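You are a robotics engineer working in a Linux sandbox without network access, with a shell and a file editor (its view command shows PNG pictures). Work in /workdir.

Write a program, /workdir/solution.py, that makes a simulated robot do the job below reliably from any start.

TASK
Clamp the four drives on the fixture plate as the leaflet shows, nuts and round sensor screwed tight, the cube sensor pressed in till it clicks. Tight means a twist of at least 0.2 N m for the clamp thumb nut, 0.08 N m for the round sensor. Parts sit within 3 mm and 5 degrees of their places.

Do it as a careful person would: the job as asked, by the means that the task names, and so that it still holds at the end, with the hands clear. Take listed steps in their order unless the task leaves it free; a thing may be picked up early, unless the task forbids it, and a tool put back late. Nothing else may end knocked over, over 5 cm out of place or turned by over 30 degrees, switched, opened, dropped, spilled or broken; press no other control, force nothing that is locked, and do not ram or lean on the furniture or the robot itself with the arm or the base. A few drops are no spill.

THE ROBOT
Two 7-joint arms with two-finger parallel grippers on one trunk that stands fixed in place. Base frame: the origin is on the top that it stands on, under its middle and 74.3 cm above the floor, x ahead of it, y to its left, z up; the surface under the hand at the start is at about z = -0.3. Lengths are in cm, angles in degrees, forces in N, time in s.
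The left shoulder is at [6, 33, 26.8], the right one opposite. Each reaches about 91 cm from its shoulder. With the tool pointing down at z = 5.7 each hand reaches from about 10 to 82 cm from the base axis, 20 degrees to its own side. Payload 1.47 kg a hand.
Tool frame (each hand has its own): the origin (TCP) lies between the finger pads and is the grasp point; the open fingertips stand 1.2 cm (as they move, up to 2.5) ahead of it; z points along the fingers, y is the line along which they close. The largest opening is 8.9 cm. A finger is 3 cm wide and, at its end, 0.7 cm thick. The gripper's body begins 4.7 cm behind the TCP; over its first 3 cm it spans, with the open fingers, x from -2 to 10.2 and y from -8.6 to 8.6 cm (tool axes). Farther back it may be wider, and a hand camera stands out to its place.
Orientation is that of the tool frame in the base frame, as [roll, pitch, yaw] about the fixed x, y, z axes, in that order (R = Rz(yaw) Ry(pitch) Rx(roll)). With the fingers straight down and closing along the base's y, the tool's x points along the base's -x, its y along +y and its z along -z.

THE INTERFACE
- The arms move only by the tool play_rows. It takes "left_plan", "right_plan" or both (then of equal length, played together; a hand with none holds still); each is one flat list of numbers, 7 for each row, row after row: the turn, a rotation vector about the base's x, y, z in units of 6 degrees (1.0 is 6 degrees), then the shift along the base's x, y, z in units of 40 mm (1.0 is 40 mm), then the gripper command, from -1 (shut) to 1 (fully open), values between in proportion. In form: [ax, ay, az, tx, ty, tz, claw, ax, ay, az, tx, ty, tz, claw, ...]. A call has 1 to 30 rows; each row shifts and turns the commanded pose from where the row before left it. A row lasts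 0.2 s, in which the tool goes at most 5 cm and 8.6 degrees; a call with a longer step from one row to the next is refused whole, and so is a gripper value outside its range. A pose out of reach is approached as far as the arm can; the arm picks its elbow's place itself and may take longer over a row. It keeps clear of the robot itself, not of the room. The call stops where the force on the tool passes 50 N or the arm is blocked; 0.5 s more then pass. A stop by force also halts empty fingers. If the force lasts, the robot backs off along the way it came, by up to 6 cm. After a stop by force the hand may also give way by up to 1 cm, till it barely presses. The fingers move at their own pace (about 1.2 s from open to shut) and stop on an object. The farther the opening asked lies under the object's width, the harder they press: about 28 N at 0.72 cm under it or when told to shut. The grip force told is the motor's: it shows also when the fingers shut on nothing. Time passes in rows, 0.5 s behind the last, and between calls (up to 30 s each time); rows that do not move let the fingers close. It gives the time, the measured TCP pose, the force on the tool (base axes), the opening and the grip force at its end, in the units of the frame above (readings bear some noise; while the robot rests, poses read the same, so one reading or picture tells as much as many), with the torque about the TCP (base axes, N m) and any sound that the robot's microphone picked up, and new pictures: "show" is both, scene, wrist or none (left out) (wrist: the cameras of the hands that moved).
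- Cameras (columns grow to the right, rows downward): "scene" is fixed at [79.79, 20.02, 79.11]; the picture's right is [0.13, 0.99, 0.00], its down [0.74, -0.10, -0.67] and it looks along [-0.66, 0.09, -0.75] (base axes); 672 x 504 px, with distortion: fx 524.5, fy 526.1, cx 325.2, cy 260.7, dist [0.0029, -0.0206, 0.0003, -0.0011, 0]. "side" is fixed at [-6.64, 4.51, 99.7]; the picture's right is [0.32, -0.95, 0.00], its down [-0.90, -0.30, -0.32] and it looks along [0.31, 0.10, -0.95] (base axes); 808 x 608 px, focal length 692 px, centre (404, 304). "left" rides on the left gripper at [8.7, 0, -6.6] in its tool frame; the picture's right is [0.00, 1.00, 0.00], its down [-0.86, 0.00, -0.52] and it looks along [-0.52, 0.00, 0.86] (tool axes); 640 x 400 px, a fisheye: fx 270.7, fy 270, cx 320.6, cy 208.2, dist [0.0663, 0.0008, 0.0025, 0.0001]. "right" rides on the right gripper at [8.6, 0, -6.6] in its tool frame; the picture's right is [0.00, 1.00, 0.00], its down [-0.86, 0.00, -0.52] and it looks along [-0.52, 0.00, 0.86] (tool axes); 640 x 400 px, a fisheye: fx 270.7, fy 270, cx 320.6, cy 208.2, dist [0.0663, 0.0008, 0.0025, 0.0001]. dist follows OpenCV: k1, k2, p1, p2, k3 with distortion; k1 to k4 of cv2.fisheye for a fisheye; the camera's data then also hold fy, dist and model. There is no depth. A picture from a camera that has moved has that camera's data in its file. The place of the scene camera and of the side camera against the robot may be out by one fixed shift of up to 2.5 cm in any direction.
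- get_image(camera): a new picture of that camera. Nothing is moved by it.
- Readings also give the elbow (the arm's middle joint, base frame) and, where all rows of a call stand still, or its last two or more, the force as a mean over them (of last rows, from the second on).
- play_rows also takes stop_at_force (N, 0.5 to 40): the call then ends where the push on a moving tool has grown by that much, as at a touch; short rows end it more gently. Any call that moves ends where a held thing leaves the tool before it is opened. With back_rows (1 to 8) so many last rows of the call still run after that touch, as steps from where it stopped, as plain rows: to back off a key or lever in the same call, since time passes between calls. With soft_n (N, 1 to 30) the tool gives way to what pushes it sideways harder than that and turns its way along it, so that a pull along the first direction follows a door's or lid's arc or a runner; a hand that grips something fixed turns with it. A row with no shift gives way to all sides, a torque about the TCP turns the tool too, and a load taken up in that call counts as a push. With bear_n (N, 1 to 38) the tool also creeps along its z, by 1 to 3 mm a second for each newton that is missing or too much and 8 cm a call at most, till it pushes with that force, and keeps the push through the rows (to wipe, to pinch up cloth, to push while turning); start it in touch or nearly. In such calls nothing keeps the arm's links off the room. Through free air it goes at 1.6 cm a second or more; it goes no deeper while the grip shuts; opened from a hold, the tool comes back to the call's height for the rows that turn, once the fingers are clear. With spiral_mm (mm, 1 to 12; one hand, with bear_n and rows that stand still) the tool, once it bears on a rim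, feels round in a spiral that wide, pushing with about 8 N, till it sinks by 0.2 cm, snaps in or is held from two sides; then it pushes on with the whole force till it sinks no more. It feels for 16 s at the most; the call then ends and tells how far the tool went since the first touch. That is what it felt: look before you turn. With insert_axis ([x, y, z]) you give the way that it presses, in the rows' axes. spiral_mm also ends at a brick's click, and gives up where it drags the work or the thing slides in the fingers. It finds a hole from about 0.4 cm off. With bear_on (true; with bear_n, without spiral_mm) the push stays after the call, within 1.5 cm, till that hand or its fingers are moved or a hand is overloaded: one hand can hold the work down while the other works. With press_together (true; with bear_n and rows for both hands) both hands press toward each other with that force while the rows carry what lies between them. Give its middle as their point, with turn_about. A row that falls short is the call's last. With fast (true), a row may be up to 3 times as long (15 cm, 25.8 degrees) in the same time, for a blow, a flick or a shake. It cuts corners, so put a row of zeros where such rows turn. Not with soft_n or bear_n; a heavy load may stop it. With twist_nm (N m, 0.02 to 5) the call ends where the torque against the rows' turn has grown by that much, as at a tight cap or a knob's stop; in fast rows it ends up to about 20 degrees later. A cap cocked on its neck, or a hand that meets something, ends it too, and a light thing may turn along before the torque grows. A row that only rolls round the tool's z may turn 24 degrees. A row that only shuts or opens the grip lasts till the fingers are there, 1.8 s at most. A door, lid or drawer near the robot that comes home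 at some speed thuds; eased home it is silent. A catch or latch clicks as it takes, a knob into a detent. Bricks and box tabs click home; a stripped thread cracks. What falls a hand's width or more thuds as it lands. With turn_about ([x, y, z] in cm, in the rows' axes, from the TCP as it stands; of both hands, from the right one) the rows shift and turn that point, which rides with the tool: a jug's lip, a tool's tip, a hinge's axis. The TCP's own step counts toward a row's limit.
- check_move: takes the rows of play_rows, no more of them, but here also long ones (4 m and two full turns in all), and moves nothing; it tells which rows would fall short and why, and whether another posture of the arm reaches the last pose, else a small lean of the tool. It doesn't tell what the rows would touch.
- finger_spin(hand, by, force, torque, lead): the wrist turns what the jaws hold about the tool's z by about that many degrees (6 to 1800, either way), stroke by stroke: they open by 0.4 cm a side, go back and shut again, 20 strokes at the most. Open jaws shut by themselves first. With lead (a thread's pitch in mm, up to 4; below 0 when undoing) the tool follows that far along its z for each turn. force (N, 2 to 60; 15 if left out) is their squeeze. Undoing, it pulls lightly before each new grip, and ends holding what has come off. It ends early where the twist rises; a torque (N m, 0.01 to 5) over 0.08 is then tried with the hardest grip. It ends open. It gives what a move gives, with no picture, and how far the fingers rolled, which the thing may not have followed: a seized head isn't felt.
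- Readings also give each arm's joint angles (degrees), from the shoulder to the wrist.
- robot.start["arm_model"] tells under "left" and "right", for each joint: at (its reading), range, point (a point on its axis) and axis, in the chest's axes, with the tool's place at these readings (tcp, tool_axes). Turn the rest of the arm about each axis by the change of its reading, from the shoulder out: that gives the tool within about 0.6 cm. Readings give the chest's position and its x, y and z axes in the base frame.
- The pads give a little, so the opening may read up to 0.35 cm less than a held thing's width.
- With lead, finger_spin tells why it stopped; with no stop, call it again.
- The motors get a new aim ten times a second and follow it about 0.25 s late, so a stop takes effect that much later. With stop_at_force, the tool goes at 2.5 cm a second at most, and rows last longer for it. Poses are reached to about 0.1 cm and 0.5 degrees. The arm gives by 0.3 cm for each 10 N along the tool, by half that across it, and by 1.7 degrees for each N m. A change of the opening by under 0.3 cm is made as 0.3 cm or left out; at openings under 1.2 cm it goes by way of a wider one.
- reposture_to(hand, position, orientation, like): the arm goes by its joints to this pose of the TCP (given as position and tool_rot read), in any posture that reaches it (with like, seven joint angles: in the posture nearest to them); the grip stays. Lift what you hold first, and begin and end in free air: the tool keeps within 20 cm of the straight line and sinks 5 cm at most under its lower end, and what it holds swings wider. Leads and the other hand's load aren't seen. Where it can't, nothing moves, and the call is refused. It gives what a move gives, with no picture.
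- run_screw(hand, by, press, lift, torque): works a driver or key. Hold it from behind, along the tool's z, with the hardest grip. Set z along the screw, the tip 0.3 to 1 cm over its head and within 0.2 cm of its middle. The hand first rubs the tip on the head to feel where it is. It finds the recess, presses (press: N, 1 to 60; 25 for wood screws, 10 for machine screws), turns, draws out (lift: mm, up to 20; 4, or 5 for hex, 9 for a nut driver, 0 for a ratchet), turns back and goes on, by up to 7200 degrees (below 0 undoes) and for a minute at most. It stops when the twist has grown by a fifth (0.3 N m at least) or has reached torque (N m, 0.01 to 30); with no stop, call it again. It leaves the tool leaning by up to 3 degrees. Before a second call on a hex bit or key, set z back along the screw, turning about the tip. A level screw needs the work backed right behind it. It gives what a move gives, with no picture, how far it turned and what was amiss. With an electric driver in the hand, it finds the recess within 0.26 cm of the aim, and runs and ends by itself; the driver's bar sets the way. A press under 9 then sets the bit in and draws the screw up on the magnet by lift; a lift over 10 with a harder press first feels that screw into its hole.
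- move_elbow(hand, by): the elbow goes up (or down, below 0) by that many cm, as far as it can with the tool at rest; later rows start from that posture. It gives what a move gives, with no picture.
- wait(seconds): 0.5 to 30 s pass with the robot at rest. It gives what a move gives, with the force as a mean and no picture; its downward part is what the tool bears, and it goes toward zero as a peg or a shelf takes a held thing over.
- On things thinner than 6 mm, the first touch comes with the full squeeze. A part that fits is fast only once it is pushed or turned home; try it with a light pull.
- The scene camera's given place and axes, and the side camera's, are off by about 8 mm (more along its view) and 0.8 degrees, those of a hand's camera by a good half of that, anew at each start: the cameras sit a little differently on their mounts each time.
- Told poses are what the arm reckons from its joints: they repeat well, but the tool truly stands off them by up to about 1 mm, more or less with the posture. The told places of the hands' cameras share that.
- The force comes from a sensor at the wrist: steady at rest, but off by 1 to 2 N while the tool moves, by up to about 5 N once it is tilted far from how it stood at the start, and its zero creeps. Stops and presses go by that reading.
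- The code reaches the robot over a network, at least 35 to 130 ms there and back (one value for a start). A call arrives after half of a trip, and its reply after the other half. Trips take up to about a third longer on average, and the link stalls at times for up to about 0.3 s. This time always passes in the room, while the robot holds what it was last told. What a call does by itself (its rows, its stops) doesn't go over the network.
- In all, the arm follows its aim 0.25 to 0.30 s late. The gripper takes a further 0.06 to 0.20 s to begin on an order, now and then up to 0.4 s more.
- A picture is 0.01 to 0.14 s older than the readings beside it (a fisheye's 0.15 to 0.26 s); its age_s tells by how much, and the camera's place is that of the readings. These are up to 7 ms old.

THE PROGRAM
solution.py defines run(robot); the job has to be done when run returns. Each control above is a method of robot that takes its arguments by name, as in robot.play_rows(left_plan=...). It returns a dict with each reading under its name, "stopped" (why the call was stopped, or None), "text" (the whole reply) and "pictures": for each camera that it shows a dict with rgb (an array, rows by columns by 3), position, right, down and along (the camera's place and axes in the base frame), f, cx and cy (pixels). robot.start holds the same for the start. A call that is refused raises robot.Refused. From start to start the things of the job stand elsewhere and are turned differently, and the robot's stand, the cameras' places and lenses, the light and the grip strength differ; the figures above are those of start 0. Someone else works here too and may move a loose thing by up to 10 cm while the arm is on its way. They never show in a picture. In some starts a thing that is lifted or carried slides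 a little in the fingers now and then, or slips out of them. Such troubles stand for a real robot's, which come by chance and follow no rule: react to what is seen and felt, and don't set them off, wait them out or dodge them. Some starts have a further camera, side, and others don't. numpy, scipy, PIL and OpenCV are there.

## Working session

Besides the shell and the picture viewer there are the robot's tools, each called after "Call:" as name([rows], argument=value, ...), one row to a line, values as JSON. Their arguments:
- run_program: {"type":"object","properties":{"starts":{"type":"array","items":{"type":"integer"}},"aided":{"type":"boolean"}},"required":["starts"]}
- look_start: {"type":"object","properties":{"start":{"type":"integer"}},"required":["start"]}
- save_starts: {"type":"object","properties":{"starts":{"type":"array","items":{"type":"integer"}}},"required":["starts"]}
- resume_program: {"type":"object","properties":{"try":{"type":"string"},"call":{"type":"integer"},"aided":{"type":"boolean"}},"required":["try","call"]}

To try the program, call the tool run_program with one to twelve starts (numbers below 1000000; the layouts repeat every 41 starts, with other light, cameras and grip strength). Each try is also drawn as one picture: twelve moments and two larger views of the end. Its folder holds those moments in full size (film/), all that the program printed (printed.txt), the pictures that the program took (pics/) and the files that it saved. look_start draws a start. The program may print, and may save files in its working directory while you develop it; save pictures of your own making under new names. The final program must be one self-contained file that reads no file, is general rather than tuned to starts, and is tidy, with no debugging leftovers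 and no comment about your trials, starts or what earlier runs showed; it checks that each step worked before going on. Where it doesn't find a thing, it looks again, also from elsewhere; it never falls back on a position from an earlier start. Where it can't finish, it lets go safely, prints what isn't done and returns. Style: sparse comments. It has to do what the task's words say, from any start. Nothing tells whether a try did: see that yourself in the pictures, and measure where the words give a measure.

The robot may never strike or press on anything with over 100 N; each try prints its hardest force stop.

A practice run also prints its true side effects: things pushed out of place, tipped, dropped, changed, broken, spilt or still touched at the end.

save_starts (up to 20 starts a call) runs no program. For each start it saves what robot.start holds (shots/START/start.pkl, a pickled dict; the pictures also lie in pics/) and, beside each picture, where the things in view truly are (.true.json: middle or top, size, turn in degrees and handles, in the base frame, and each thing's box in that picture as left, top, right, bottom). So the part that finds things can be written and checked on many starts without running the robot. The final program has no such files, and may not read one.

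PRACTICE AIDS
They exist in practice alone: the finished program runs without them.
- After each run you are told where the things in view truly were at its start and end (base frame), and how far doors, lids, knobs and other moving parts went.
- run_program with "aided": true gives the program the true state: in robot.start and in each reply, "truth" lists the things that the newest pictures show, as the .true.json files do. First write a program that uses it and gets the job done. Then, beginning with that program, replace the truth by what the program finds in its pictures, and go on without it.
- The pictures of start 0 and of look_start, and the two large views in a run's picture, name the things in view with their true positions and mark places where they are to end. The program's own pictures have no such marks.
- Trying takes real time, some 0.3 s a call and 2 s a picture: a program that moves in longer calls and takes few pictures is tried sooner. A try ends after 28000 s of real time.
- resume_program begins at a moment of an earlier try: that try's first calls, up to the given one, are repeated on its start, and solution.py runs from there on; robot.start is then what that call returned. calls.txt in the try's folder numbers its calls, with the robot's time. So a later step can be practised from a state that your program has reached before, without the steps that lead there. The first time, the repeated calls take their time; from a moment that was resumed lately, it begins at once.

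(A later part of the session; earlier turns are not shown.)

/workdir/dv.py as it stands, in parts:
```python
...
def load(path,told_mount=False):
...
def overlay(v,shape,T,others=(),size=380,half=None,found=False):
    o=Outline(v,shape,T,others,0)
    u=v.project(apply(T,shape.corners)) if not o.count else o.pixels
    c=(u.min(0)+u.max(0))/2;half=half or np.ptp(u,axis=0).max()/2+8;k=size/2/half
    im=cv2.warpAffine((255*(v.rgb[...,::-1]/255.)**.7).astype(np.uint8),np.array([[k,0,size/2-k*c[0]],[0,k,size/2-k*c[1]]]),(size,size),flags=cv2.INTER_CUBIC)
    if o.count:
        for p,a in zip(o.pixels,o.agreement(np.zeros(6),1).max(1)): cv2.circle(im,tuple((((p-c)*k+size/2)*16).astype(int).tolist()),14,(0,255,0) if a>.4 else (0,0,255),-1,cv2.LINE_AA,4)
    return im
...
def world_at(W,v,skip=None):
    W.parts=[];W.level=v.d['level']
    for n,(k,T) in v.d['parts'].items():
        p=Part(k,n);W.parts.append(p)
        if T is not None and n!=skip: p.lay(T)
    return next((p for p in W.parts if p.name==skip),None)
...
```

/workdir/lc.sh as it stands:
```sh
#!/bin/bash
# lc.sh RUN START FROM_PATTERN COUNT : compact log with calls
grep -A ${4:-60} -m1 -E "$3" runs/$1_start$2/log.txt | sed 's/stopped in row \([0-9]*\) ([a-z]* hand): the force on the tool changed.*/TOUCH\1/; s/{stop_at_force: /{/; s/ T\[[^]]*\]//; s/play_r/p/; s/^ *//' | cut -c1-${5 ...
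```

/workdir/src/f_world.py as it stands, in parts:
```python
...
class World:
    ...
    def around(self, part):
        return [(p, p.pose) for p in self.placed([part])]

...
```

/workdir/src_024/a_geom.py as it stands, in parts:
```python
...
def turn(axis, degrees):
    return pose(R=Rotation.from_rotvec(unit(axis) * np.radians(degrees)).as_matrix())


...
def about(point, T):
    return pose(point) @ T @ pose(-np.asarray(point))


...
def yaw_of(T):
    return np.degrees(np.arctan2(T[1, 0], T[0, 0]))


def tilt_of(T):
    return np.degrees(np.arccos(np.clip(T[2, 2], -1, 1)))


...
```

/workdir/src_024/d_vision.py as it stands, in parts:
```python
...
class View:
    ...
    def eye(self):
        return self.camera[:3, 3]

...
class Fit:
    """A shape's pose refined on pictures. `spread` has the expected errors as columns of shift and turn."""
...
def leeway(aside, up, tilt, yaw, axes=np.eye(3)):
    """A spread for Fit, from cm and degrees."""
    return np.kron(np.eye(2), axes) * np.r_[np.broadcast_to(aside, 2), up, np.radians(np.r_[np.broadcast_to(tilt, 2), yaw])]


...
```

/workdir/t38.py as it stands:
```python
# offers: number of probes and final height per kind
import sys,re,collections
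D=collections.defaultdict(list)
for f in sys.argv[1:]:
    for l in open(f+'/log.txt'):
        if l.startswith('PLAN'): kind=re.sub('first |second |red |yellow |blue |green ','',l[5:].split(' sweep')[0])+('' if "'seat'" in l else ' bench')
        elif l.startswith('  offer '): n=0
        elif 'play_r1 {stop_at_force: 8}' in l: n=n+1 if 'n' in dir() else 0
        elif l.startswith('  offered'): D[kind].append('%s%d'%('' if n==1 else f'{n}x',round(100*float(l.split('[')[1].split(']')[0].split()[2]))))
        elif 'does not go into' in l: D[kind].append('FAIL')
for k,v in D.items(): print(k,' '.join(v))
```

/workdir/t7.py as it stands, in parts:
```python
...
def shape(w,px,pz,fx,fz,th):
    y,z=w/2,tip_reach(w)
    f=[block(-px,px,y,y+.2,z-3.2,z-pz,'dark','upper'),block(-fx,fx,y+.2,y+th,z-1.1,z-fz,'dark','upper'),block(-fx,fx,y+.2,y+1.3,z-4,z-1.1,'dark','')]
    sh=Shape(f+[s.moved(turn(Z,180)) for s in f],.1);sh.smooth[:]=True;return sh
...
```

```bash
cd /workdir && cat mk.sh build.py && ls src/ && cat dev*.py 2>/dev/null | head -150
```

```text
#!/bin/bash
# dev build
head -2 dev_truth.py > /tmp/dev_kinds.py
python3 build.py src/[a-z]_*.py /tmp/dev_kinds.py dev_log.py "$@" && python3 -m py_compile solution.py
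import sys,glob
files=sys.argv[1:] or sorted(glob.glob('src/[a-z]_*.py'))
out=''
for f in files:
    t=''.join(l for l in open(f) if '#dev' not in l or (sys.argv[1:] and 'import' not in l))
    out+=t.strip('\n')+'\n\n\n'
open('solution.py','w').write(out.rstrip('\n')+'\n')
a_geom.py
b_arm.py
c_shapes.py
d_vision.py
f_world.py
g_motion.py
h_finding.py
k_grasps.py
m_looking.py
n_job.py
import time as _time, pickle as _pickle, traceback as _tb
_call = Hand.call
DEV={'n':0,'data':[],'log':open('log.txt','w'),'t0':_time.time(),'truth':[]}
np.set_printoptions(linewidth=200,suppress=True,precision=2)
def log(*a):
    print(*a,file=DEV['log'],flush=True)
def _logged(self, control, **a):
    try: r=_call(self, control, **a)
    except self.robot.Refused as e:
        log('   REFUSED',control,e,np.round(a.get('like',0)),np.round(a.get('position',0),1)); raise
    DEV['n']+=1
    if control not in('get_image',):
        L=self.readings;h=self.name
        known=('time_s','chest','left_','right_')
        extra=[l for l in r['text'].split('\n') if not l.startswith(known) and 'joints allow' not in l]
        o={k:v for k,v in a.items() if not k.endswith('plan') and k not in('position','orientation','like','hand','seconds')}
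        n=len(a.get(h+'_plan',[]))//7
        if control=='check_move':
            if 'fall short' in r['text']: log('   CHECK',extra)
        elif control!='wait' or extra or DEV.get('all'):
            log(f"   #{DEV['n']} {L['time_s']} {h[0]} {control[:6]}{n or ''} {o or ''} p{L[h+'_position']} r{L[h+'_tool_rot']} F{L[h+'_wrist_force']} T{L[h+'_wrist_torque']} w{L[h+'_gripper_width']}/{L[h+'_gripper_force']}".replace(', ',',').replace("'",''),
              ('q'+str(np.round(L[h+'_joint angles']).astype(int).tolist()).replace(' ','')+' d%.0f'%np.abs(self.joints-a.get('like',self.joints)).max()) if control in('reposture_to','finger_spin') else '',' | '.join(extra))
    else:
        c=a['camera'];DEV['truth']=r.get('truth') or []
        DEV['data'].append(dict(n=DEV['n'],tag=DEV.get('tag'),hand=self.name,camera=c,pic={k:v for k,v in r['pictures'][c].items() if k!='rgb'},tool=self.pose,opening=self.opening,
             q={k.name:k.joints for k in (self,self.other)},truth=r.get('truth'),load=self.load and self.load.name,held=self.held,mount=self.mount,gains=self.gains,level=self.world.level,
             parts={p.name:(p.kind,None if p.pose is None else p.pose.copy()) for p in self.world.parts}))
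    return r
Hand.call=_logged
def dump():
    _pickle.dump(DEV['data'],open('views.pkl','wb'))
    if 'job' in DEV:
        J=DEV['job'];W=J.world
        _pickle.dump(DEV.get('states',[]),open('states.pkl','wb'))
def snapshot(tag):
    J=DEV['job'];W=J.world
    DEV.setdefault('states',[]).append(dict(n=DEV['n'],tag=tag,level=W.level,maps=(W.leaflets,W.bench,W.clutter,W.bare),parts=[(p.kind,p.name,p.pose,p.last_seen) for p in W.parts],
        hands=[(h.name,h.mount,h.gains,h.aim,h.asked) for h in J.hands],steps=[(s.done,s.fastened) for s in J.steps]))
def off(part,T):
    c=[t for t in DEV['truth'] if TRUE_KINDS.get(t['name'])==part.kind]
    if T is None or not c: return '-'
    m=apply(T,part.shape.centre);t=min(c,key=lambda t:norm(m-t['centre']))
    return 'off%s yaw%.1f tilt%.1f/%s'%(m-t['centre']+(part.kind=='board')*.8*Z,wrap(yaw_of(T)-t['yaw'],180),tilt_of(T),t['tilt'])
def patch(owner,name,after,before=None):
    f=owner[name] if isinstance(owner,dict) else getattr(owner,name)
    def g(*a,**k):
        t=_time.process_time()
        if before: before(*a,**k)
        r=f(*a,**k);DEV['dt']=_time.process_time()-t
        try: after(r,*a,**k)
        except Exception: log(_tb.format_exc())
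        return r
    owner.__setitem__(name,g) if isinstance(owner,dict) else setattr(owner,name,g)
def _surveyed(r,self):
    DEV['truth']=[t for d in DEV['data'] for t in d['truth'] or []]
    log('SURVEY level %.2f cpu %.0f'%(self.world.level,DEV['dt']))
    for p in self.world.parts: log('  s',p.name,None if p.pose is None else p.centre,off(p,p.pose))
patch(Scout,'survey',_surveyed)
patch(Scout,'fit',lambda f,self,part,views,T,aside,up=.08:log('  fit v%d'%(len(DEV['data'])-1),part.name,len(views),aside,'e%.2f p%.2f s%.2f n%.0f'%(f.edges,f.paint,f.score,f.evidence),'moved',apply(f.pose,part.shape.centre)-apply(T,part.shape.centre),off(part,f.pose)))
def _sl(r,self,hand,view):
    c,w,slid=self.note;T=view.tool@hand.held
    log('  load v%d'%(len(DEV['data'])-1),'close e%.2f n%.0f wide e%.2f'%(c.edges,c.evidence,w.edges),'SLID' if slid else '','by',apply(hand.held,hand.load.shape.centre)-apply(DEV['held'],hand.load.shape.centre),'%.1f'%gap(hand.held,DEV['held'])[1],off(hand.load,T))
patch(Scout,'sight_load',_sl,lambda self,hand,view:DEV.update(held=hand.held))
patch(Scout,'locate',lambda r,self,part,*a:log('LOCATED',part.name,part.centre,off(part,part.pose)),lambda self,part,*a:log('LOCATE',part.name))
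patch(Census,'find',lambda r,self,part,*a:log('  find',part.name,r,self.note[:2],self.note[2] and 's%.2f'%self.note[2].score,'%.0fs'%DEV['dt']))
def _plan(r,hands,part,seats,sweep,ahead=True):
    if ahead: log('PLAN',part.name,'sweep',sweep,r and (r[0].name,'cost %.1f'%r[1].cost,'open %.2f'%r[1].opening,'seat' if any(r[2] is s for s in seats) else 'bench',r[2][:3,3]),'%.0fs'%DEV['dt'])
patch(globals(),'plan',_plan)
def _do(self,step):
    DEV['tag']=step.part.name;log('STEP',step.part.name,'call',DEV['n'],'t',self.hands[0].readings['time_s']);snapshot(step.part.name);dump()
patch(Job,'do',lambda r,self,step:log('DONE',step.part.name,DEV.get('misfit')),_do)
patch(Step,'sits',lambda r,self,*a:DEV.update(misfit=np.array(self.misfit())))
patch(Job,'offer',lambda r,self,hand,T,entry:log('  offered',(hand.pose-T)[:3,3]),lambda self,hand,T,entry:log('  offer',T[:3,3]))
patch(Job,'__init__',lambda r,self,robot:DEV.update(job=self))
patch(Trouble,'__init__',lambda r,self,*a:log('TROUBLE',*a))
_run=run
def run(robot):
    try: _run(robot)
    except Exception as e: log(_tb.format_exc());print('CRASH',repr(e)[:100])
    finally: log('END t',DEV['job'].hands[0].readings['time_s'],'real %.0f'%(_time.time()-DEV['t0']));dump()
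TRUE_KINDS={'fixture plate':'plate','comb block':'comb','red test drive':'red','yellow test drive':'yellow','blue test drive':'blue','green test drive':'green',
 'spacer sleeve':'sleeve','clamp bar':'bar','clamp thumb nut':'nut','round sensor':'round','cube sensor':'cube','peg board':'board'}
def true_pose(t,cube_turn=0):
    k=TRUE_KINDS[t['name']];T=flat(*t['centre'],t['yaw'])
    if t['tilt']>45: T=T@(turn(X,t['tilt']) if k!='cube' else turn(Z,cube_turn)@turn(Y,t['tilt']))
    return T@pose(-SHAPES[k].centre-(k=='board')*.8*Z)
def true_world(things):
    W=World();n={}
    for t in things:
        k=TRUE_KINDS.get(t['name'])
        if k:
            n[k]=n.get(k,0)+1;p=Part(k,k+str(n[k]));p.pose=true_pose(t);W.parts.append(p)
            if k=='plate': W.level=t['foot_top_z'][0]
    P={p.name:p for p in W.parts}
    if 'board1' not in P:
        b=P['board1']=Part('board','board1');b.pose=pose((P['sleeve1'].pose[:3,3]+P['sleeve2'].pose[:3,3])/2,P['sleeve1'].pose[:3,:3])@shift(0,-6.2,-.6);W.parts.append(b)
    r=Part('rack','rack1');r.pose=P['red1'].pose@shift(-1.3,0,-.6);W.parts.append(r)
    occ=np.zeros(GRID.shape[:2],bool);beh=GRID[...,0]>62
    for t in things:
        if 'leaflet' in t['name']: L=apply(inv(flat(*t['centre'][:2],0,t['yaw']+90)@shift(-t['size'][1]/2)),on_grid(0));beh|=(L[...,0]>-.3)&(abs(L[...,1])<22)
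        elif t['name'] not in TRUE_KINDS and 'leaflet' not in t['name'] and 'drive' not in t['name']:
            L=(GRID-t['centre'][:2])@turn(Z,t['yaw'])[:2,:2];occ|=(np.abs(L)<np.array(t['size'][:2])/2+1).all(-1)
    L=apply(inv(P['board1'].pose),np.concatenate([GRID,GRID[...,:1]*0],-1));occ|=(L[...,0]>10)&(np.abs(L[...,1])<10)
    W.bench=GRID[...,1]<max(42,max(p.pose[1,3] for p in W.parts)+3);W.leaflets=ndimage.distance_transform_edt(~beh,(CELL*.866,CELL))-.2;W.bare=ndimage.distance_transform_edt(W.bench&~occ&~beh)*CELL
    W.inland=(ndimage.distance_transform_edt(W.bench)-ndimage.distance_transform_edt(~W.bench))*CELL
    W.clutter=ndimage.distance_transform_edt(~occ)*CELL
    return W
def seats(kind):
    if kind=='comb': return [flat(0,-POCKET_Y,PLATE_TOP,0),flat(0,POCKET_Y,PLATE_TOP,180)]
    if kind in DRIVES: return [shift(SLOTS[DRIVES.index(kind)],0,PLATE_TOP+SLOT_FLOOR)]
    top=SLEEVE_SEAT+SLEEVE_LENGTH
    if kind=='sleeve': return [shift(x,0,SLEEVE_SEAT) for x in(-STUD_X,STUD_X)]
    if kind=='bar': return [shift(z=top)]
    if kind=='nut': return [shift(x,0,top+BAR_THICKNESS) for x in(-STUD_X,STUD_X)]
    if kind=='cube': return [shift(z=top+BAR_THICKNESS)]
    return [shift(*BOSS,BOSS_TOP)]
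def ways(kind): return {'bar':(0,180),'cube':(0,90,180,270),'nut':ANY_WAY,'round':range(0,360,15),'sleeve':ANY_WAY}.get(kind,(0,))
def spots(W,part):
    P=np.array([(x,y,W.level+.3) for x in np.arange(18,48,1.5) for y in np.arange(-20,70,1.5)])
    d=np.minimum(np.minimum(W.distance(P,[part],10),W.robot_distance(P)-6),9);c=(9-d)*.6+norm(P-part.centre)/20;out=[]
    for i in np.argsort(c):
        if d[i]>3 and all(norm(P[i]-q)>5 for q,_ in out): out.append((P[i],c[i]))
    return out[:6]
```

```bash
cd /workdir && export OMP_NUM_THREADS=1 && cat > t41.py <<'E'
from dv import *
W,H,V=load('runs/025_start8',True)
ims=[]
for i in (28,29,30,31,33,36,37,42):
    v=V[i];j=max(i,32) if i<33 else i+(i==36)
    p=world_at(W,V[j],'first comb');T=V[j].d['parts']['first comb'][1]
    ims.append(overlay(v,p.shape,T,W.around(p)))
cv2.imwrite('/tmp/a.png',np.vstack([np.hstack(ims[:4]),np.hstack(ims[4:])]))
p=world_at(W,V[32],'first comb');T=V[32].d['parts']['first comb'][1]
for D in (np.eye(4),turn(Z,180),turn(Y,180),turn(X,180)):
    A=T@about(p.shape.centre,D);f=Fit(V[28:32],p.shape,A,leeway(.12,.12,.8,.8),W.around(p));print(round(tilt_of(A)),round(yaw_of(A)),'e%.2f p%.2f n%.0f tot%.0f'%(f.edges,f.paint,f.evidence,f.total))
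E
python3 t41.py; grep -n -A14 "def comb_shape" src/c_shapes.py
```

```text
180 -111 e0.57 p0.94 n313 tot315
180 69 e0.49 p0.94 n331 tot293
0 69 e0.56 p0.95 n528 tot348
0 -111 e0.36 p0.93 n536 tot237
144:def comb_shape():
145-    solids = [rail(0, -5.3, 5.3, [(-1, 0), (-0.25, 0), (-0.25, 2.75), (-0.5, 3), (-1, 3)], "cream"),
146-              block(-5.3, 5.3, -0.25, 1, 0, SLOT_FLOOR, "cream")]
147-    for x in (-2.6, 0, 2.6):
148-        tooth = np.array([(-0.88, SLOT_FLOOR), (0.88, SLOT_FLOOR), (0.88, 2.75), (0.64, 3), (-0.64, 3), (-0.88, 2.75)])
149-        solids.append(rail(1, -0.25, 1, tooth + [x, 0], "cream"))
150-    for side in (-1, 1):
151-        tooth = np.array([(4.32, SLOT_FLOOR), (5.3, SLOT_FLOOR), (5.3, 3), (4.56, 3), (4.32, 2.75)])
152-        solids.append(rail(1, -0.25, 1, tooth * [side, 1], "cream"))
153-    return Shape(solids, 0.2)
154-
155-
156-def bar_shape():
157-    top = BAR_THICKNESS
158-    wall = rail(0, -1.13, 1.13, [(0.83, top + 0.02), (1.13, top + 0.02), (1.13, CLIP_TOP), (0.83, CLIP_TOP)], "dark")
```

View /tmp/a.png

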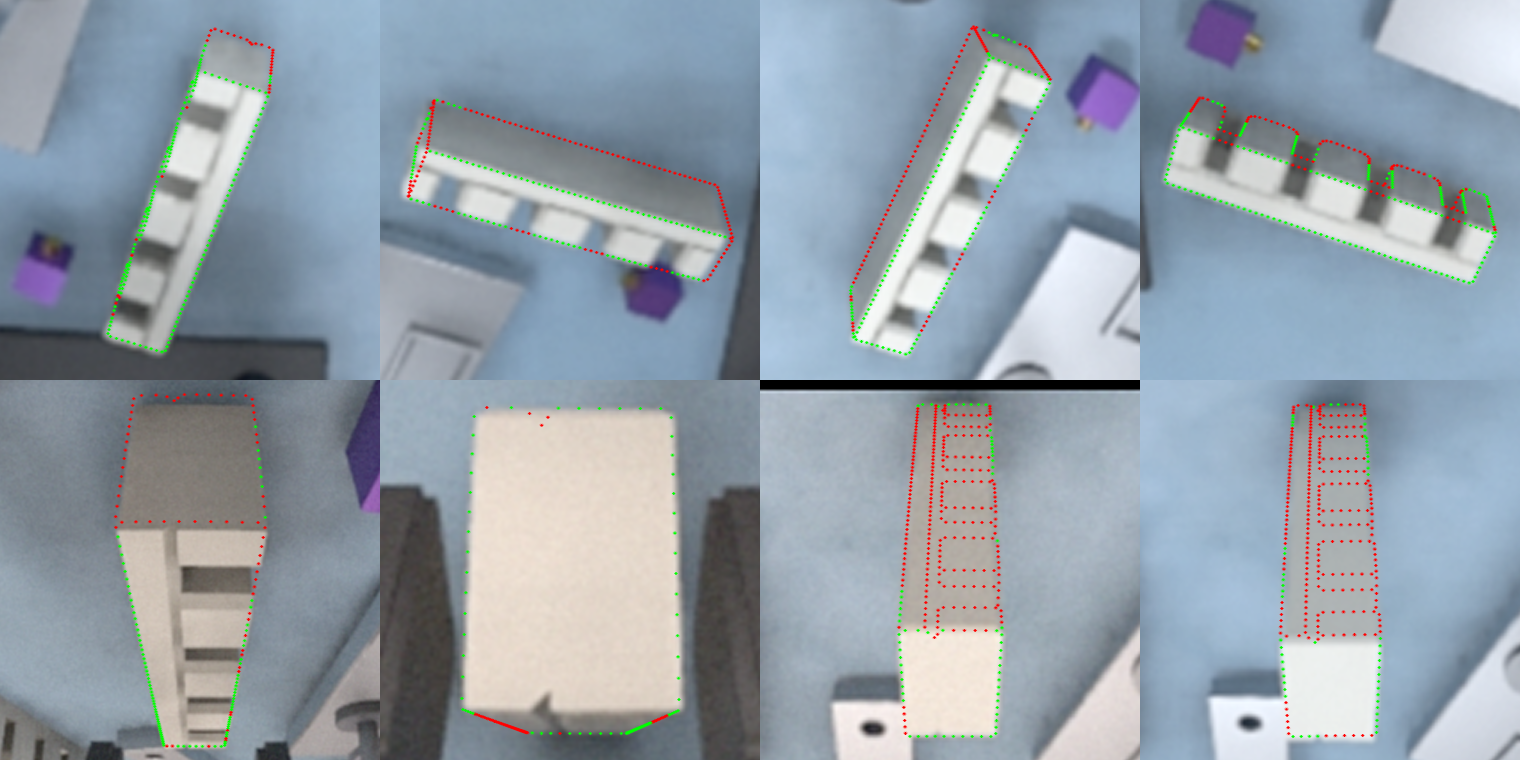

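```bash
cd /workdir && grep -H "^LOCATED" runs/02[2-5]_start*/log.txt | sed 's#runs/##; s#/log.txt:LOCATED##' | grep -v "025_start8" | cut -c1-130 | awk '{k=$1" "$2" "$3; if (c[k]++<2) print}' | head -90
```

```text
022_start0 red drive [24.64 34.57  3.92] off[-0.06  0.07  0.12] yaw-0.3 tilt1.2/0
022_start0 yellow drive [14.26 14.96  5.41] off[-0.04  0.06  0.11] yaw-0.1 tilt0.2/0
022_start0 blue drive [14.5  12.34  5.37] off[0.   0.04 0.07] yaw-0.2 tilt0.4/0
022_start14 round sensor [33.68  5.16  0.86] off[-0.12  0.06  0.06] yaw7.7 tilt90.9/93
022_start14 round sensor [33.68  5.15  0.86] off[-0.12  0.05  0.06] yaw7.7 tilt92.1/93
022_start2 red drive [29.24 27.21  4.65] off[0.04 0.01 0.05] yaw0.0 tilt0.1/0
022_start2 yellow drive [29.3  24.59  4.62] off[-0.   -0.01  0.02] yaw0.1 tilt0.1/0
022_start2 clamp bar [40.41 30.22 -0.2 ] off[ 0.01  0.02 -0.1 ] yaw-0.4 tilt0.1/0
022_start2 cube sensor [42.01  8.53 -0.15] off[0.11 0.03 0.05] yaw13.3 tilt91.3/90
022_start3 first comb [20.25 17.89  0.71] off[-0.05 -0.01  0.01] yaw-0.2 tilt88.6/90
022_start3 first comb [15.74  7.15  0.72] off[0.04 0.05 0.02] yaw0.2 tilt89.4/90
022_start42 green drive [25.8   8.2   5.09] off[ 0.   -0.   -0.01] yaw0.1 tilt0.3/0
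022_start42 cube sensor [36.75  1.85  0.68] off[ 0.05 -0.05  0.08] yaw89.8 tilt0.4/0
022_start6 round sensor [15.53 15.54  1.47] off[0.03 0.04 0.07] yaw-59.2 tilt0.8/0
022_start6 round sensor [18.28 51.45  4.08] off[-0.02  0.05 -0.02] yaw-1.5 tilt1.2/0
022_start6 first comb [25.64 51.42  2.8 ] off[0.04 0.02 0.1 ] yaw0.0 tilt1.4/0
022_start6 second comb [45.22 62.51  1.41] off[0.02 0.01 0.01] yaw-0.2 tilt178.9/180
022_start6 second comb [26.15 41.76  2.8 ] off[0.05 0.06 0.1 ] yaw-0.1 tilt0.8/0
022_start6 blue drive [16.45 61.65  4.6 ] off[ 0.05  0.05 -0.3 ] yaw0.5 tilt6.5/11
022_start6 first sleeve [43.06 32.62  4.15] off[-0.04  0.02  0.05] yaw10.3 tilt0.2/0
022_start6 second sleeve [42.34 27.01  4.13] off[0.04 0.01 0.03] yaw2.8 tilt0.1/0
022_start6 second sleeve [42.35 27.01  4.16] off[0.05 0.01 0.06] yaw1.1 tilt0.3/0
022_start6 first thumb nut [22.64 23.59  0.91] off[-0.06 -0.01  0.11] yaw63.8 tilt1.3/0
022_start6 first thumb nut [22.65 23.57  0.91] off[-0.05 -0.03  0.11] yaw63.7 tilt1.1/0
022_start7 round sensor [21.64 42.73  1.04] off[-0.06  0.03  0.04] yaw-60.8 tilt0.2/0
022_start7 second sleeve [40.31 31.46  3.71] off[-0.09  0.06  0.01] yaw3.5 tilt0.0/0
023_start10 round sensor [ 18.18 -16.57   0.71] off[-0.02  0.03  0.01] yaw-8.6 tilt91.3/93
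023_start10 round sensor [ 18.18 -16.6    0.72] off[-0.02  0.    0.02] yaw-7.9 tilt91.0/93
023_start14 fixture plate [22.48 17.08  5.7 ] off[ 0.08 -0.12  0.1 ] yaw-0.1 tilt0.0/0
023_start14 round sensor [33.33  4.77  0.67] off[ 0.23 -0.03 -0.13] yaw8.6 tilt92.5/93
023_start14 round sensor [33.11  4.71  0.84] off[-0.09  0.01  0.04] yaw8.2 tilt92.0/93
023_start19 round sensor [42.98 18.5   0.11] off[-0.02  0.    0.11] yaw78.3 tilt94.5/95
023_start19 round sensor [15.81  6.    0.74] off[0.01 0.   0.04] yaw-58.9 tilt0.2/0
023_start19 first comb [21.19 18.44  0.07] off[-22.51  11.74  -0.53] yaw8.8 tilt0.4/0
023_start19 first comb [43.33  7.21  0.16] off[-0.37  0.51 -0.44] yaw0.3 tilt178.9/0
023_start20 round sensor [42.94 39.8   1.34] off[0.04 0.   0.14] yaw-60.8 tilt0.7/0
023_start20 round sensor [42.84 39.89  1.36] off[ 0.04 -0.01  0.16] yaw-67.6 tilt0.3/0
023_start3 first comb [50.53 17.77  0.66] off[ 0.03 -0.03 -0.04] yaw0.5 tilt88.8/90
023_start3 first comb [50.54 17.78  0.66] off[ 0.04 -0.02 -0.04] yaw0.3 tilt89.4/90
023_start6 round sensor [15.07  7.52  1.52] off[0.07 0.02 0.12] yaw-63.9 tilt0.8/0
024_start13 first comb [26.58 20.75  2.48] off[0.08 0.15 0.18] yaw0.3 tilt2.0/0
024_start13 second comb [43.51  6.45  1.11] off[0.01 0.15 0.11] yaw-0.1 tilt0.5/0
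024_start13 red drive [29.34 15.03  5.19] off[0.04 0.13 0.09] yaw0.7 tilt0.3/0
024_start13 yellow drive [26.69 15.6   5.19] off[-0.01  0.1   0.09] yaw-0.1 tilt0.1/0
024_start13 blue drive [24.15 16.36  5.21] off[0.05 0.06 0.11] yaw0.3 tilt0.2/0
024_start13 green drive [21.76 16.78  5.19] off[ 0.06 -0.02  0.09] yaw0.8 tilt0.2/0
024_start14 fixture plate [22.39 17.05  5.64] off[-0.01  0.05  0.04] yaw0.3 tilt0.0/0
024_start14 round sensor [22.76  5.97  1.58] off[-0.04  0.07  0.08] yaw-61.0 tilt0.7/0
024_start14 second comb [21.51 12.3   2.83] off[-0.09 -0.    0.03] yaw-0.3 tilt1.4/0
024_start14 red drive [26.11 16.5   5.56] off[-0.09  0.   -0.04] yaw0.4 tilt0.2/0
024_start14 yellow drive [23.59 16.89  5.6 ] off[-0.01 -0.01 -0.  ] yaw0.3 tilt0.1/0
024_start14 fixture plate [22.36 17.02  5.64] off[-0.04  0.02  0.04] yaw-0.3 tilt0.0/0
024_start14 second thumb nut [13.66 -7.81  0.98] off[-0.04  0.09  0.08] yaw-49.4 tilt2.0/0
024_start15 yellow drive [17.97 12.19  5.23] off[-0.03 -0.01  0.03] yaw-0.2 tilt0.4/0
024_start15 second sleeve [25.55 -8.18  3.88] off[-0.05  0.02  0.08] yaw-3.3 tilt0.1/0
024_start15 second thumb nut [34.51 -9.54  0.6 ] off[0.01 0.06 0.1 ] yaw20.6 tilt0.8/0
024_start15 cube sensor [ 9.34 -8.66  0.63] off[-0.06  0.04 -0.07] yaw-0.4 tilt89.6/90
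024_start15 cube sensor [ 9.34 -8.63  0.74] off[-0.06  0.07  0.04] yaw-0.4 tilt90.7/90
024_start16 round sensor [17.25 -7.22  0.81] off[0.05 0.08 0.11] yaw63.7 tilt0.6/0
024_start16 red drive [28.02 16.37  4.76] off[0.02 0.07 0.06] yaw-0.2 tilt0.2/0
024_start16 yellow drive [27.94 13.8   4.77] off[0.04 0.   0.07] yaw-0.2 tilt0.1/0
024_start16 green drive [28.21  8.59  4.77] off[ 0.01 -0.01  0.07] yaw-0.5 tilt0.3/0
024_start19 first comb [43.36 12.31  0.75] off[0.06 0.01 0.15] yaw0.1 tilt1.1/0
024_start19 yellow drive [26.15 20.46  4.75] off[-0.05  0.06  0.05] yaw0.1 tilt0.2/0
024_start19 blue drive [26.55 17.85  4.75] off[-0.05  0.05  0.05] yaw-0.1 tilt0.2/0
024_start19 green drive [26.77 15.3   4.76] off[-0.03  0.    0.06] yaw-0.2 tilt0.1/0
024_start20 round sensor [31.38  6.43  1.17] off[0.08 0.03 0.07] yaw-7.6 tilt91.9/93
024_start20 green drive [29.75 21.11  5.34] off[0.05 0.01 0.04] yaw-0.4 tilt0.1/0
024_start20 fixture plate [29.75 24.97  5.37] off[-0.05  0.07  0.07] yaw-0.3 tilt0.0/0
024_start20 clamp bar [10.74 18.38  0.55] off[0.04 0.08 0.05] yaw0.1 tilt0.2/0
024_start20 cube sensor [46.53 -0.44  0.59] off[0.03 0.06 0.09] yaw-64.2 tilt90.2/90
024_start20 cube sensor [40.42 17.39  0.57] off[0.12 0.09 0.07] yaw-86.3 tilt91.5/90
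024_start3 red drive [30.03 21.13  5.29] off[ 0.03  0.03 -0.01] yaw0.1 tilt0.1/0
024_start3 yellow drive [29.65 18.51  5.25] off[ 0.05  0.01 -0.05] yaw-0.1 tilt0.2/0
024_start3 blue drive [29.42 15.91  5.26] off[ 0.02  0.01 -0.04] yaw0.1 tilt0.1/0
024_start3 green drive [29.12 13.29  5.25] off[ 0.02  0.09 -0.05] yaw0.1 tilt0.2/0
024_start3 cube sensor [43.24  9.53  0.86] off[ 0.04 -0.07  0.06] yaw0.5 tilt0.3/0
024_start4 first comb [26.91 11.11  2.9 ] off[-0.09  0.01  0.1 ] yaw-0.6 tilt1.1/0
024_start4 red drive [32.32 14.35  5.6 ] off[ 0.02 -0.05 -0.  ] yaw-0.3 tilt0.2/0
024_start4 yellow drive [31.92 11.91  5.62] off[0.02 0.01 0.02] yaw0.2 tilt0.1/0
024_start4 green drive [31.38  6.59  5.62] off[-0.02 -0.01  0.02] yaw0.0 tilt0.1/0
024_start6 round sensor [15.7  15.61  1.4 ] off[-0.    0.01 -0.  ] yaw-61.9 tilt0.2/0
024_start6 second comb [23.55 41.29  2.68] off[-0.05 -0.01 -0.02] yaw0.6 tilt0.4/0
024_start6 green drive [19.44 45.88  5.4 ] off[ 0.04 -0.02 -0.1 ] yaw-0.5 tilt0.0/0
024_start6 second sleeve [42.33 27.    4.07] off[ 0.03 -0.   -0.03] yaw-4.2 tilt0.3/0
025_start11 first thumb nut [41.56 -9.25  0.44] off[-0.04  0.05  0.04] yaw-66.8 tilt1.4/0
025_start12 round sensor [ 15.47 -16.57   0.67] off[ 0.07 -0.07 -0.03] yaw7.8 tilt90.2/93
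025_start12 first comb [27.04 10.29  2.77] off[0.04 0.09 0.17] yaw0.2 tilt3.2/0
025_start17 round sensor [33.36 -8.59  0.21] off[-0.04  0.01  0.01] yaw-4.8 tilt93.8/95
025_start17 round sensor [36.16 -9.39  0.2 ] off[-0.04  0.01  0.1 ] yaw-1.5 tilt92.3/93
```

```bash
cd /workdir && python3 t38.py runs/025_start* | tail -40
```

```text
round sensor bench 12 19 -1 42 25 8 3 -4 -6 5 2 15 39 -2 12 15 10 26 15 -1 -8
round sensor 4x24 30 31 2x37 2x25 6x32 2x30 32 3x31 3x31 21 28
comb 3x7 11 4x15 5x9 1 4 5x12 4 3x1 5 11 2x12 13 10 21 2x9 5x10 7 3x-2 5 2x5 5
drive -24 8 8 4 1 8 0 5 -12 -8 -2 -6 2 1 0 8 2x4 7 2 3x-5 -1 9 -12 2x21 7 25 22 12x60 3x1 6 2 11 18 -3 9 10 3 -2 4 18 3 27 2 1
sleeve 3 2 8 6 -1 -4 1 3 -1 -2 -8 3 7 0 0 13 12 2x20 3 3 12 0
clamp bar 5 11 2x31 8 2 4 2 2 FAIL 2 9 7 3
thumb nut 74 86 84 82 72 76 83 83 73 81 78 80 74 85 74 3x69 83 89 77 3x76 91 2x77
cube sensor bench 0 5 23 -7 6 2 4 14 -2 4 -3 0 19 23 12
cube sensor 31 14 13 15 15 13 27 27 27 25 13
comb bench 4 -4
thumb nut bench 3 4 0
clamp bar bench -2
```

```bash
cd /workdir && ./lc.sh 025 25 "STEP clamp bar" 110 200 | grep -v repost | cut -c1-200 | head -90
```

```text
STEP clamp bar call 401 t 729.1
PLAN clamp bar sweep 0 ('left', 'cost 1.5', 'open 3.70', 'seat', array([31.38, 17.17,  8.33])) 0s
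#402 730.6 l p1  p[30.82,10.11,15.7] r[-179.9,-0.9,-124.6] F[0.7,0.1,-0.1] w3.68/0.1  
fit v70 clamp bar 1 0.25 e0.86 p0.96 s0.83 n162 moved [ 0.02 -0.01  0.  ] off[ 0.   -0.05 -0.07] yaw0.3 tilt0.0/0
#407 741.4 l p21 {5.0} p[43.72,14.43,5.79] r[-179.8,0.0,77.3] F[0.8,0.3,0.1] w3.68/0.1  
fit v71 clamp bar 1 0.25 e0.85 p0.98 s0.83 n232 moved [-0.03 -0.08  0.  ] off[-0.03 -0.14 -0.07] yaw0.3 tilt0.0/0
fit v71 clamp bar 2 0.08 e0.84 p0.98 s0.82 n394 moved [0.01 0.02 0.  ] off[-0.02 -0.12 -0.07] yaw0.3 tilt0.0/0
#410 745.2 l p9 {5.0} p[43.69,14.37,1.84] r[-179.9,0.0,77.3] F[0.6,0.5,0.1] w3.68/0.1  
#411 746.7 l p1  p[43.67,14.38,1.84] r[-179.9,0.0,77.3] F[0.1,0.5,1.1] w2.99/28.4  
#412 748.5 l p6 {38} p[43.64,14.36,4.36] r[-179.9,0.0,77.3] F[0.6,0.4,-1.7] w2.99/28.0  
#413 750.8 l p8  p[43.68,14.36,15.83] r[-179.9,0.0,77.3] F[0.6,0.3,-1.6] w2.99/27.5  
fit v72 fixture plate 1 0.2 e0.56 p0.99 s0.55 n68 moved [-0.03 -0.44  0.  ] off[ 0.05 -0.37 -0.05] yaw0.5 tilt0.0/0
load v72 close e0.82 n240 wide e0.84  by [-0.01  0.03 -0.04] 0.4 off[-0.01 -0.03 -0.06] yaw0.1 tilt0.6/0
#418 755.5 l p5 {5.0} p[31.33,16.77,13.81] r[179.8,-0.2,85.6] F[0.5,0.5,-1.5] w2.99/27.8  
load v73 close e0.81 n242 wide e0.81  by [ 0.03 -0.02 -0.02] 0.1 off[-0.04 -0.1  -0.  ] yaw-0.4 tilt0.2/0
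fit v73 fixture plate 2 0.12 e0.47 p0.99 s0.46 n184 moved [-0.05  0.   -0.  ] off[ 0.   -0.37 -0.05] yaw0.3 tilt0.0/0
offer [31.29 16.7  10.88]
#421 757.8 l p1 {8} p[31.27,16.67,13.85] r[179.8,-0.2,85.1] F[0.7,0.4,-1.5] w2.99/27.6  
#422 759.4 l p12 {4} p[31.33,16.7,13.08] r[179.8,-0.2,85.2] F[0.8,0.5,-1.0] w2.99/27.5  TOUCH5
#423 760.7 l p3 {10} p[31.29,16.68,13.66] r[179.8,-0.2,85.2] F[0.5,0.4,-1.7] w2.99/28.0  
#424 761.5 l p1 {8} p[31.16,16.69,13.7] r[179.8,-0.2,85.2] F[0.7,0.6,-1.7] w2.99/27.7  
#425 763.1 l p12 {4} p[31.26,16.66,13.05] r[179.8,-0.2,85.1] F[1.0,0.5,-0.5] w2.99/28.4  TOUCH5
#426 764.4 l p3 {10} p[31.18,16.68,13.67] r[179.8,-0.2,85.1] F[0.5,0.4,-1.6] w2.99/28.0  
#427 765.2 l p1 {8} p[31.22,16.76,13.7] r[179.8,-0.2,85.7] F[0.5,0.5,-1.8] w2.99/28.4  
#428 766.9 l p11 {7} p[31.28,16.7,13.05] r[179.8,-0.1,85.7] F[0.0,0.9,0.5] w2.99/27.8  TOUCH5
#429 768.0 l p2 {10} p[31.2,16.72,13.67] r[179.8,-0.2,85.7] F[0.6,0.4,-1.7] w2.99/27.7  
#430 768.8 l p1 {8} p[31.13,16.82,13.6] r[179.8,-0.2,85.2] F[0.5,0.3,-1.7] w2.99/27.8  
#431 770.4 l p11 {7} p[31.17,16.87,13.0] r[179.8,-0.1,85.2] F[0.5,1.2,-0.8] w2.99/27.6  TOUCH5
#432 771.7 l p3 {10} p[31.07,16.81,13.59] r[179.9,-0.2,85.1] F[0.6,0.4,-1.9] w2.99/27.9  
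#433 772.6 l p1 {8} p[31.16,16.71,13.61] r[179.8,-0.2,85.2] F[0.5,0.4,-1.8] w2.99/27.9  
#434 774.2 l p11 {7} p[31.21,16.73,13.04] r[179.8,-0.1,85.2] F[0.2,0.2,0.4] w2.99/28.1  TOUCH5
#435 775.3 l p2 {10} p[31.08,16.73,13.64] r[179.8,-0.2,85.2] F[0.6,0.5,-1.8] w2.99/28.1  
#436 776.2 l p1 {8} p[31.26,16.87,13.63] r[179.8,-0.2,85.2] F[0.2,0.5,-1.7] w2.99/28.1  
#437 777.8 l p11 {7} p[31.33,16.9,12.99] r[179.8,-0.2,85.1] F[0.3,0.4,-1.7] w2.99/28.0  TOUCH5
#438 779.1 l p3 {10} p[31.18,16.86,13.58] r[179.8,-0.2,85.2] F[0.3,0.4,-1.6] w2.99/28.1  
#439 780.0 l p1 {8} p[31.18,16.87,13.62] r[179.8,-0.2,85.7] F[0.4,0.3,-1.6] w2.99/28.3  
#440 781.5 l p11 {7} p[31.24,16.76,13.03] r[179.8,-0.1,85.7] F[0.4,0.1,-0.2] w2.99/27.9  TOUCH5
#441 782.8 l p3 {10} p[31.15,16.81,13.59] r[179.8,-0.2,85.7] F[0.4,0.4,-1.6] w2.99/27.8  
#442 783.6 l p1 {8} p[31.33,16.7,13.69] r[179.8,-0.2,85.7] F[0.2,0.3,-1.7] w2.99/28.0  
#443 785.2 l p11 {7} p[31.43,16.66,13.0] r[179.8,-0.1,85.6] F[0.5,0.0,-0.2] w2.99/28.5  TOUCH5
#444 786.5 l p3 {10} p[31.3,16.72,13.59] r[179.8,-0.2,85.7] F[0.4,0.2,-2.1] w2.99/27.9  
#445 787.3 l p1 {8} p[31.04,16.76,13.68] r[179.8,-0.2,85.1] F[0.8,0.1,-1.7] w2.99/27.9  
#446 789.0 l p11 {7} p[31.12,16.71,13.03] r[179.8,-0.1,85.2] F[-0.1,0.1,0.5] w2.99/28.1  TOUCH5
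#447 790.2 l p3 {10} p[31.02,16.76,13.67] r[179.8,-0.2,85.2] F[0.4,0.3,-1.6] w2.99/27.8  
#448 791.3 l p1 {8} p[31.39,16.86,13.64] r[179.8,-0.2,85.2] F[0.4,0.3,-1.6] w2.99/27.8  
#449 792.9 l p11 {7} p[31.39,16.85,12.96] r[179.8,-0.2,85.2] F[0.2,0.5,-1.3] w2.99/27.8  TOUCH5
#450 794.1 l p3 {10} p[31.3,16.79,13.57] r[179.8,-0.2,85.2] F[0.6,0.0,-1.6] w2.99/28.0  
#451 795.0 l p1 {8} p[31.31,16.79,13.57] r[179.8,-0.2,85.2] F[0.5,0.1,-1.8] w2.99/28.2  
#452 796.6 l p11 {7} p[31.44,16.72,13.01] r[179.8,-0.2,85.2] F[-0.3,0.2,0.4] w2.99/28.2  TOUCH5
#453 797.6 l p2 {10} p[31.37,16.78,13.57] r[179.9,-0.2,85.2] F[0.0,0.4,-2.3] w2.99/27.6  
#454 798.5 l p1 {8} p[31.21,16.6,13.6] r[179.8,-0.2,85.2] F[-0.1,0.2,-1.9] w2.99/27.6  
#455 800.1 l p11 {7} p[31.32,16.52,13.01] r[179.8,-0.1,85.1] F[-0.4,0.4,1.2] w2.99/27.8  TOUCH5
#456 801.2 l p2 {10} p[31.22,16.55,13.57] r[179.8,-0.2,85.2] F[0.4,0.1,-1.6] w2.99/28.0  
#457 802.0 l p1 {8} p[31.14,16.62,13.57] r[179.8,-0.2,85.7] F[0.3,0.3,-1.7] w2.99/28.4  
#458 803.7 l p11 {7} p[31.18,16.61,13.03] r[179.8,-0.2,85.7] F[0.7,0.2,-1.6] w2.99/27.6  TOUCH5
#459 804.9 l p3 {10} p[31.13,16.56,13.59] r[179.8,-0.2,85.7] F[0.4,0.2,-1.5] w2.99/28.3  
#460 805.8 l p1 {8} p[31.33,16.83,13.61] r[179.8,-0.2,85.7] F[0.5,0.5,-1.5] w2.99/27.4  
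#461 807.4 l p11 {7} p[31.36,16.84,12.95] r[179.8,-0.2,85.7] F[0.7,1.9,-0.4] w2.99/28.2  TOUCH5
#462 808.6 l p3 {10} p[31.29,16.8,13.52] r[179.8,-0.2,85.7] F[0.6,0.2,-1.7] w2.99/28.0  
TROUBLE the clamp bar does not go into its seat
#463 809.8 l p2  p[31.26,16.88,15.76] r[179.8,-0.2,85.7] F[0.4,0.1,-1.6] w2.99/28.0  
load v74 close e0.71 n242 wide e0.72  by [ 0.01  0.01 -0.02] 0.3 off[-0.01 -0.08 -0.08] yaw0.3 tilt0.3/0
#468 820.3 l p27 {5.0} p[43.74,14.35,2.6] r[179.8,-0.6,77.4] F[0.6,0.3,-1.5] w2.99/27.7  
load v75 close e0.79 n236 wide e0.80  by [-0.01 -0.04 -0.  ] 0.1 off[ 0.01 -0.1  -0.06] yaw0.4 tilt0.1/0
offer [43.68 14.34  1.75]
#471 822.5 l p1 {8} p[43.71,14.36,2.57] r[179.9,-0.6,77.4] F[0.3,0.2,-1.6] w2.99/27.9  
#472 824.3 l p5 {4} p[43.75,14.33,1.77] r[179.9,-0.3,77.3] F[-0.7,0.5,2.5] w2.99/27.8  TOUCH5
offered [ 0.07 -0.01  0.02]
#473 825.5 l p1  p[43.74,14.33,1.77] r[-179.7,-0.6,77.3] F[0.4,0.2,0.1] w3.77/0.1  
#474 828.0 l p9 {8} p[43.66,14.37,5.74] r[-179.7,-0.6,77.3] F[0.4,0.4,-0.1] w3.77/0.0  
fit v76 clamp bar 1 0.1 e0.87 p0.98 s0.85 n233 moved [ 0.09 -0.03 -0.03] off[-0.04 -0.05 -0.1 ] yaw0.3 tilt0.5/0
#477 831.5 l p7  p[43.65,14.32,15.66] r[-179.9,-0.6,77.4] F[0.4,0.6,0.0] w3.77/0.0  
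LOCATE clamp bar
#479 834.5 l p1  p[43.75,21.48,18.88] r[-180.0,-6.0,89.9] F[0.4,0.3,0.0] w8.87/0.0  
fit v80 fixture plate 4 0.25 e0.52 p0.68 s0.36 n539 moved [0.04 0.38 0.01] off[ 0.05  0.02 -0.04] yaw0.4 tilt0.0/0
fit v80 clamp bar 4 0.25 e0.75 p0.90 s0.67 n439 moved [0.03 0.09 0.03] off[-0.01  0.04 -0.04] yaw0.3 tilt0.3/0
fit v80 clamp bar 4 0.25 e0.75 p0.90 s0.67 n439 moved [0.11 0.06 0.03] off[-0.01  0.04 -0.04] yaw0.3 tilt0.3/0
fit v80 clamp bar 4 0.25 e0.12 p0.18 s0.02 n419 moved [ 0.27  0.01 -0.56] off[-12.23   2.34   8.47] yaw7.8 tilt1.5/0
fit v80 clamp bar 4 0.25 e0.11 p0.19 s0.02 n443 moved [ 0.1   0.31 -0.39] off[-12.39   2.64   9.64] yaw7.1 tilt1.3/0
LOCATED clamp bar [43.79 14.44  0.06] off[-0.01  0.04 -0.04] yaw0.3 tilt0.2/0
PLAN clamp bar sweep 0 ('right', 'cost 1.5', 'open 3.70', 'seat', array([31.35, 17.12,  8.33])) 0s
#494 854.5 r p1  p[14.42,-80.87,41.37] r[-173.4,-1.2,20.1] F[0.1,0.1,-0.2] w3.77/0.1  
fit v81 clamp bar 1 0.25 e0.89 p0.98 s0.87 n181 moved [-0.01 -0.03 -0.07] off[-0.02  0.01 -0.12] yaw0.3 tilt0.3/0
#503 874.5 r p21 {5.0} p[43.8,14.39,5.76] r[-179.9,0.2,77.3] F[0.4,0.4,-0.1] w3.77/0.0  
fit v82 clamp bar 1 0.25 e0.87 p0.98 s0.85 n262 moved [-0.01 -0.01  0.  ] off[-0.03 -0.01 -0.07] yaw0.3 tilt0.0/0
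fit v82 clamp bar 2 0.08 e0.87 p0.98 s0.85 n443 moved [0. 0. 0.] off[-0.02 -0.   -0.07] yaw0.3 tilt0.0/0
#506 878.4 r p9 {5.0} p[43.8,14.41,1.93] r[-179.9,0.1,77.3] F[0.3,0.4,-0.1] w3.77/0.1  
#507 879.9 r p1  p[43.8,14.41,1.89] r[180.0,0.1,77.3] F[0.3,0.4,0.0] w2.99/27.9  
#508 881.8 r p6 {38} p[43.79,14.38,4.42] r[-179.9,0.1,77.3] F[-0.1,0.4,-1.9] w2.99/28.1  
#509 884.0 r p8  p[43.81,14.39,16.06] r[-179.9,0.1,77.3] F[0.2,0.1,-1.8] w2.99/27.5  
```

```bash
cd /workdir && for s in 5 9 11 12 17 18 21 22 23 24 25; do echo -n "$s: "; python3 t38.py runs/025_start$s | grep drive; done; grep -h -B2 "drive is not seen in its seat" runs/02[45]_start*/log.txt | grep fit | cut -c1-140 | head -50
```

```text
5: drive 3 -2 4 18
9: drive 3 27 2 1
11: drive -24 8 8 4
12: drive 1 8 0 5
17: drive -12 -8 -2 -6
18: drive 2 1 0 8
21: drive 2x4 7 2 3x-5
22: drive -1 9 -12 2x21
23: drive 7 25 22 12x60
24: drive 3x1 6 2 11
25: drive 18 -3 9 10
  fit v55 red drive 1 0.1 e0.86 p0.93 s0.80 n96 moved [ 0.08 -0.05  0.16] off[0.07 0.19 0.07] yaw0.7 tilt0.4/0
  fit v64 yellow drive 1 0.1 e0.86 p0.92 s0.79 n98 moved [-0.07 -0.02  0.21] off[-0.    0.1   0.12] yaw-0.3 tilt0.2/0
  fit v73 blue drive 1 0.1 e0.80 p0.90 s0.72 n99 moved [-0.06  0.06  0.18] off[0.05 0.07 0.1 ] yaw-0.1 tilt0.1/0
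  fit v82 green drive 1 0.1 e0.86 p0.94 s0.81 n98 moved [ 0.08 -0.05  0.28] off[0.08 0.06 0.19] yaw0.6 tilt0.3/0
  fit v54 red drive 1 0.1 e0.81 p0.92 s0.75 n96 moved [-0.02  0.05  0.13] off[-0.09 -0.    0.04] yaw0.3 tilt0.5/0
  fit v63 yellow drive 1 0.1 e0.86 p0.92 s0.79 n97 moved [ 0.02 -0.04  0.16] off[ 0.01 -0.06  0.08] yaw0.2 tilt0.4/0
  fit v40 yellow drive 1 0.1 e0.85 p0.94 s0.80 n92 moved [-0.01 -0.11  0.12] off[-0.06 -0.02  0.02] yaw-0.1 tilt0.1/0
  fit v44 red drive 1 0.1 e0.82 p0.97 s0.79 n92 moved [ 0.08 -0.06  0.15] off[-0.05  0.04  0.01] yaw-0.2 tilt0.3/0
  fit v53 yellow drive 1 0.1 e0.89 p0.97 s0.86 n93 moved [ 0.11 -0.    0.27] off[0.14 0.01 0.13] yaw-0.2 tilt0.5/0
  fit v67 green drive 1 0.1 e0.73 p0.96 s0.70 n92 moved [ 0.19 -0.04  0.23] off[ 0.07 -0.06  0.09] yaw-0.5 tilt0.2/0
  fit v51 yellow drive 1 0.1 e0.86 p0.96 s0.82 n91 moved [0.13 0.03 0.16] off[0.1  0.05 0.09] yaw0.1 tilt0.1/0
  fit v60 blue drive 1 0.1 e0.74 p0.90 s0.66 n90 moved [ 0.16 -0.05  0.13] off[ 0.03 -0.    0.05] yaw0.1 tilt0.1/0
  fit v69 green drive 1 0.1 e0.68 p0.95 s0.64 n91 moved [0.12 0.02 0.16] off[ 0.11 -0.02  0.08] yaw-0.2 tilt0.4/0
  fit v56 green drive 1 0.1 e0.70 p0.93 s0.65 n92 moved [0.16 0.02 0.13] off[ 0.17 -0.    0.08] yaw-0.6 tilt0.5/0
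  fit v35 red drive 1 0.1 e0.84 p0.96 s0.81 n95 moved [0.16 0.07 0.15] off[ 0.03 -0.01 -0.05] yaw0.1 tilt0.2/0
  fit v44 yellow drive 1 0.1 e0.88 p0.96 s0.85 n96 moved [ 0.14 -0.01  0.22] off[ 0.11 -0.03  0.02] yaw-0.1 tilt0.0/0
  fit v53 blue drive 1 0.1 e0.77 p0.93 s0.71 n95 moved [0.17 0.02 0.16] off[ 0.02 -0.04 -0.03] yaw0.0 tilt0.2/0
  fit v62 green drive 1 0.1 e0.77 p0.94 s0.73 n95 moved [ 0.2  -0.    0.16] off[ 0.03  0.07 -0.04] yaw-0.0 tilt0.1/0
  fit v44 red drive 1 0.1 e0.84 p0.96 s0.81 n93 moved [ 0.16 -0.01  0.17] off[ 0.08 -0.03 -0.01] yaw-0.4 tilt0.3/0
  fit v53 yellow drive 1 0.1 e0.86 p0.96 s0.82 n91 moved [0.15 0.09 0.23] off[0.12 0.   0.05] yaw0.3 tilt0.4/0
  fit v67 green drive 1 0.1 e0.70 p0.95 s0.66 n91 moved [ 0.08 -0.04  0.13] off[-0.09 -0.   -0.05] yaw-0.2 tilt0.3/0
  fit v67 green drive 1 0.1 e0.62 p0.84 s0.53 n91 moved [-0.04  0.07  0.14] off[ 0.    0.03 -0.02] yaw-0.6 tilt0.5/0
  fit v35 red drive 1 0.1 e0.82 p0.97 s0.79 n83 moved [-0.06  0.09  0.04] off[-0.01 -0.02  0.05] yaw0.0 tilt0.9/0
  fit v54 green drive 1 0.1 e0.80 p0.92 s0.74 n93 moved [-0.   -0.14  0.12] off[0.02 0.01 0.13] yaw-0.2 tilt0.3/0
  fit v50 blue drive 1 0.1 e0.70 p0.92 s0.64 n89 moved [ 0.21 -0.06  0.08] off[0.11 0.01 0.01] yaw0.0 tilt0.2/0
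```

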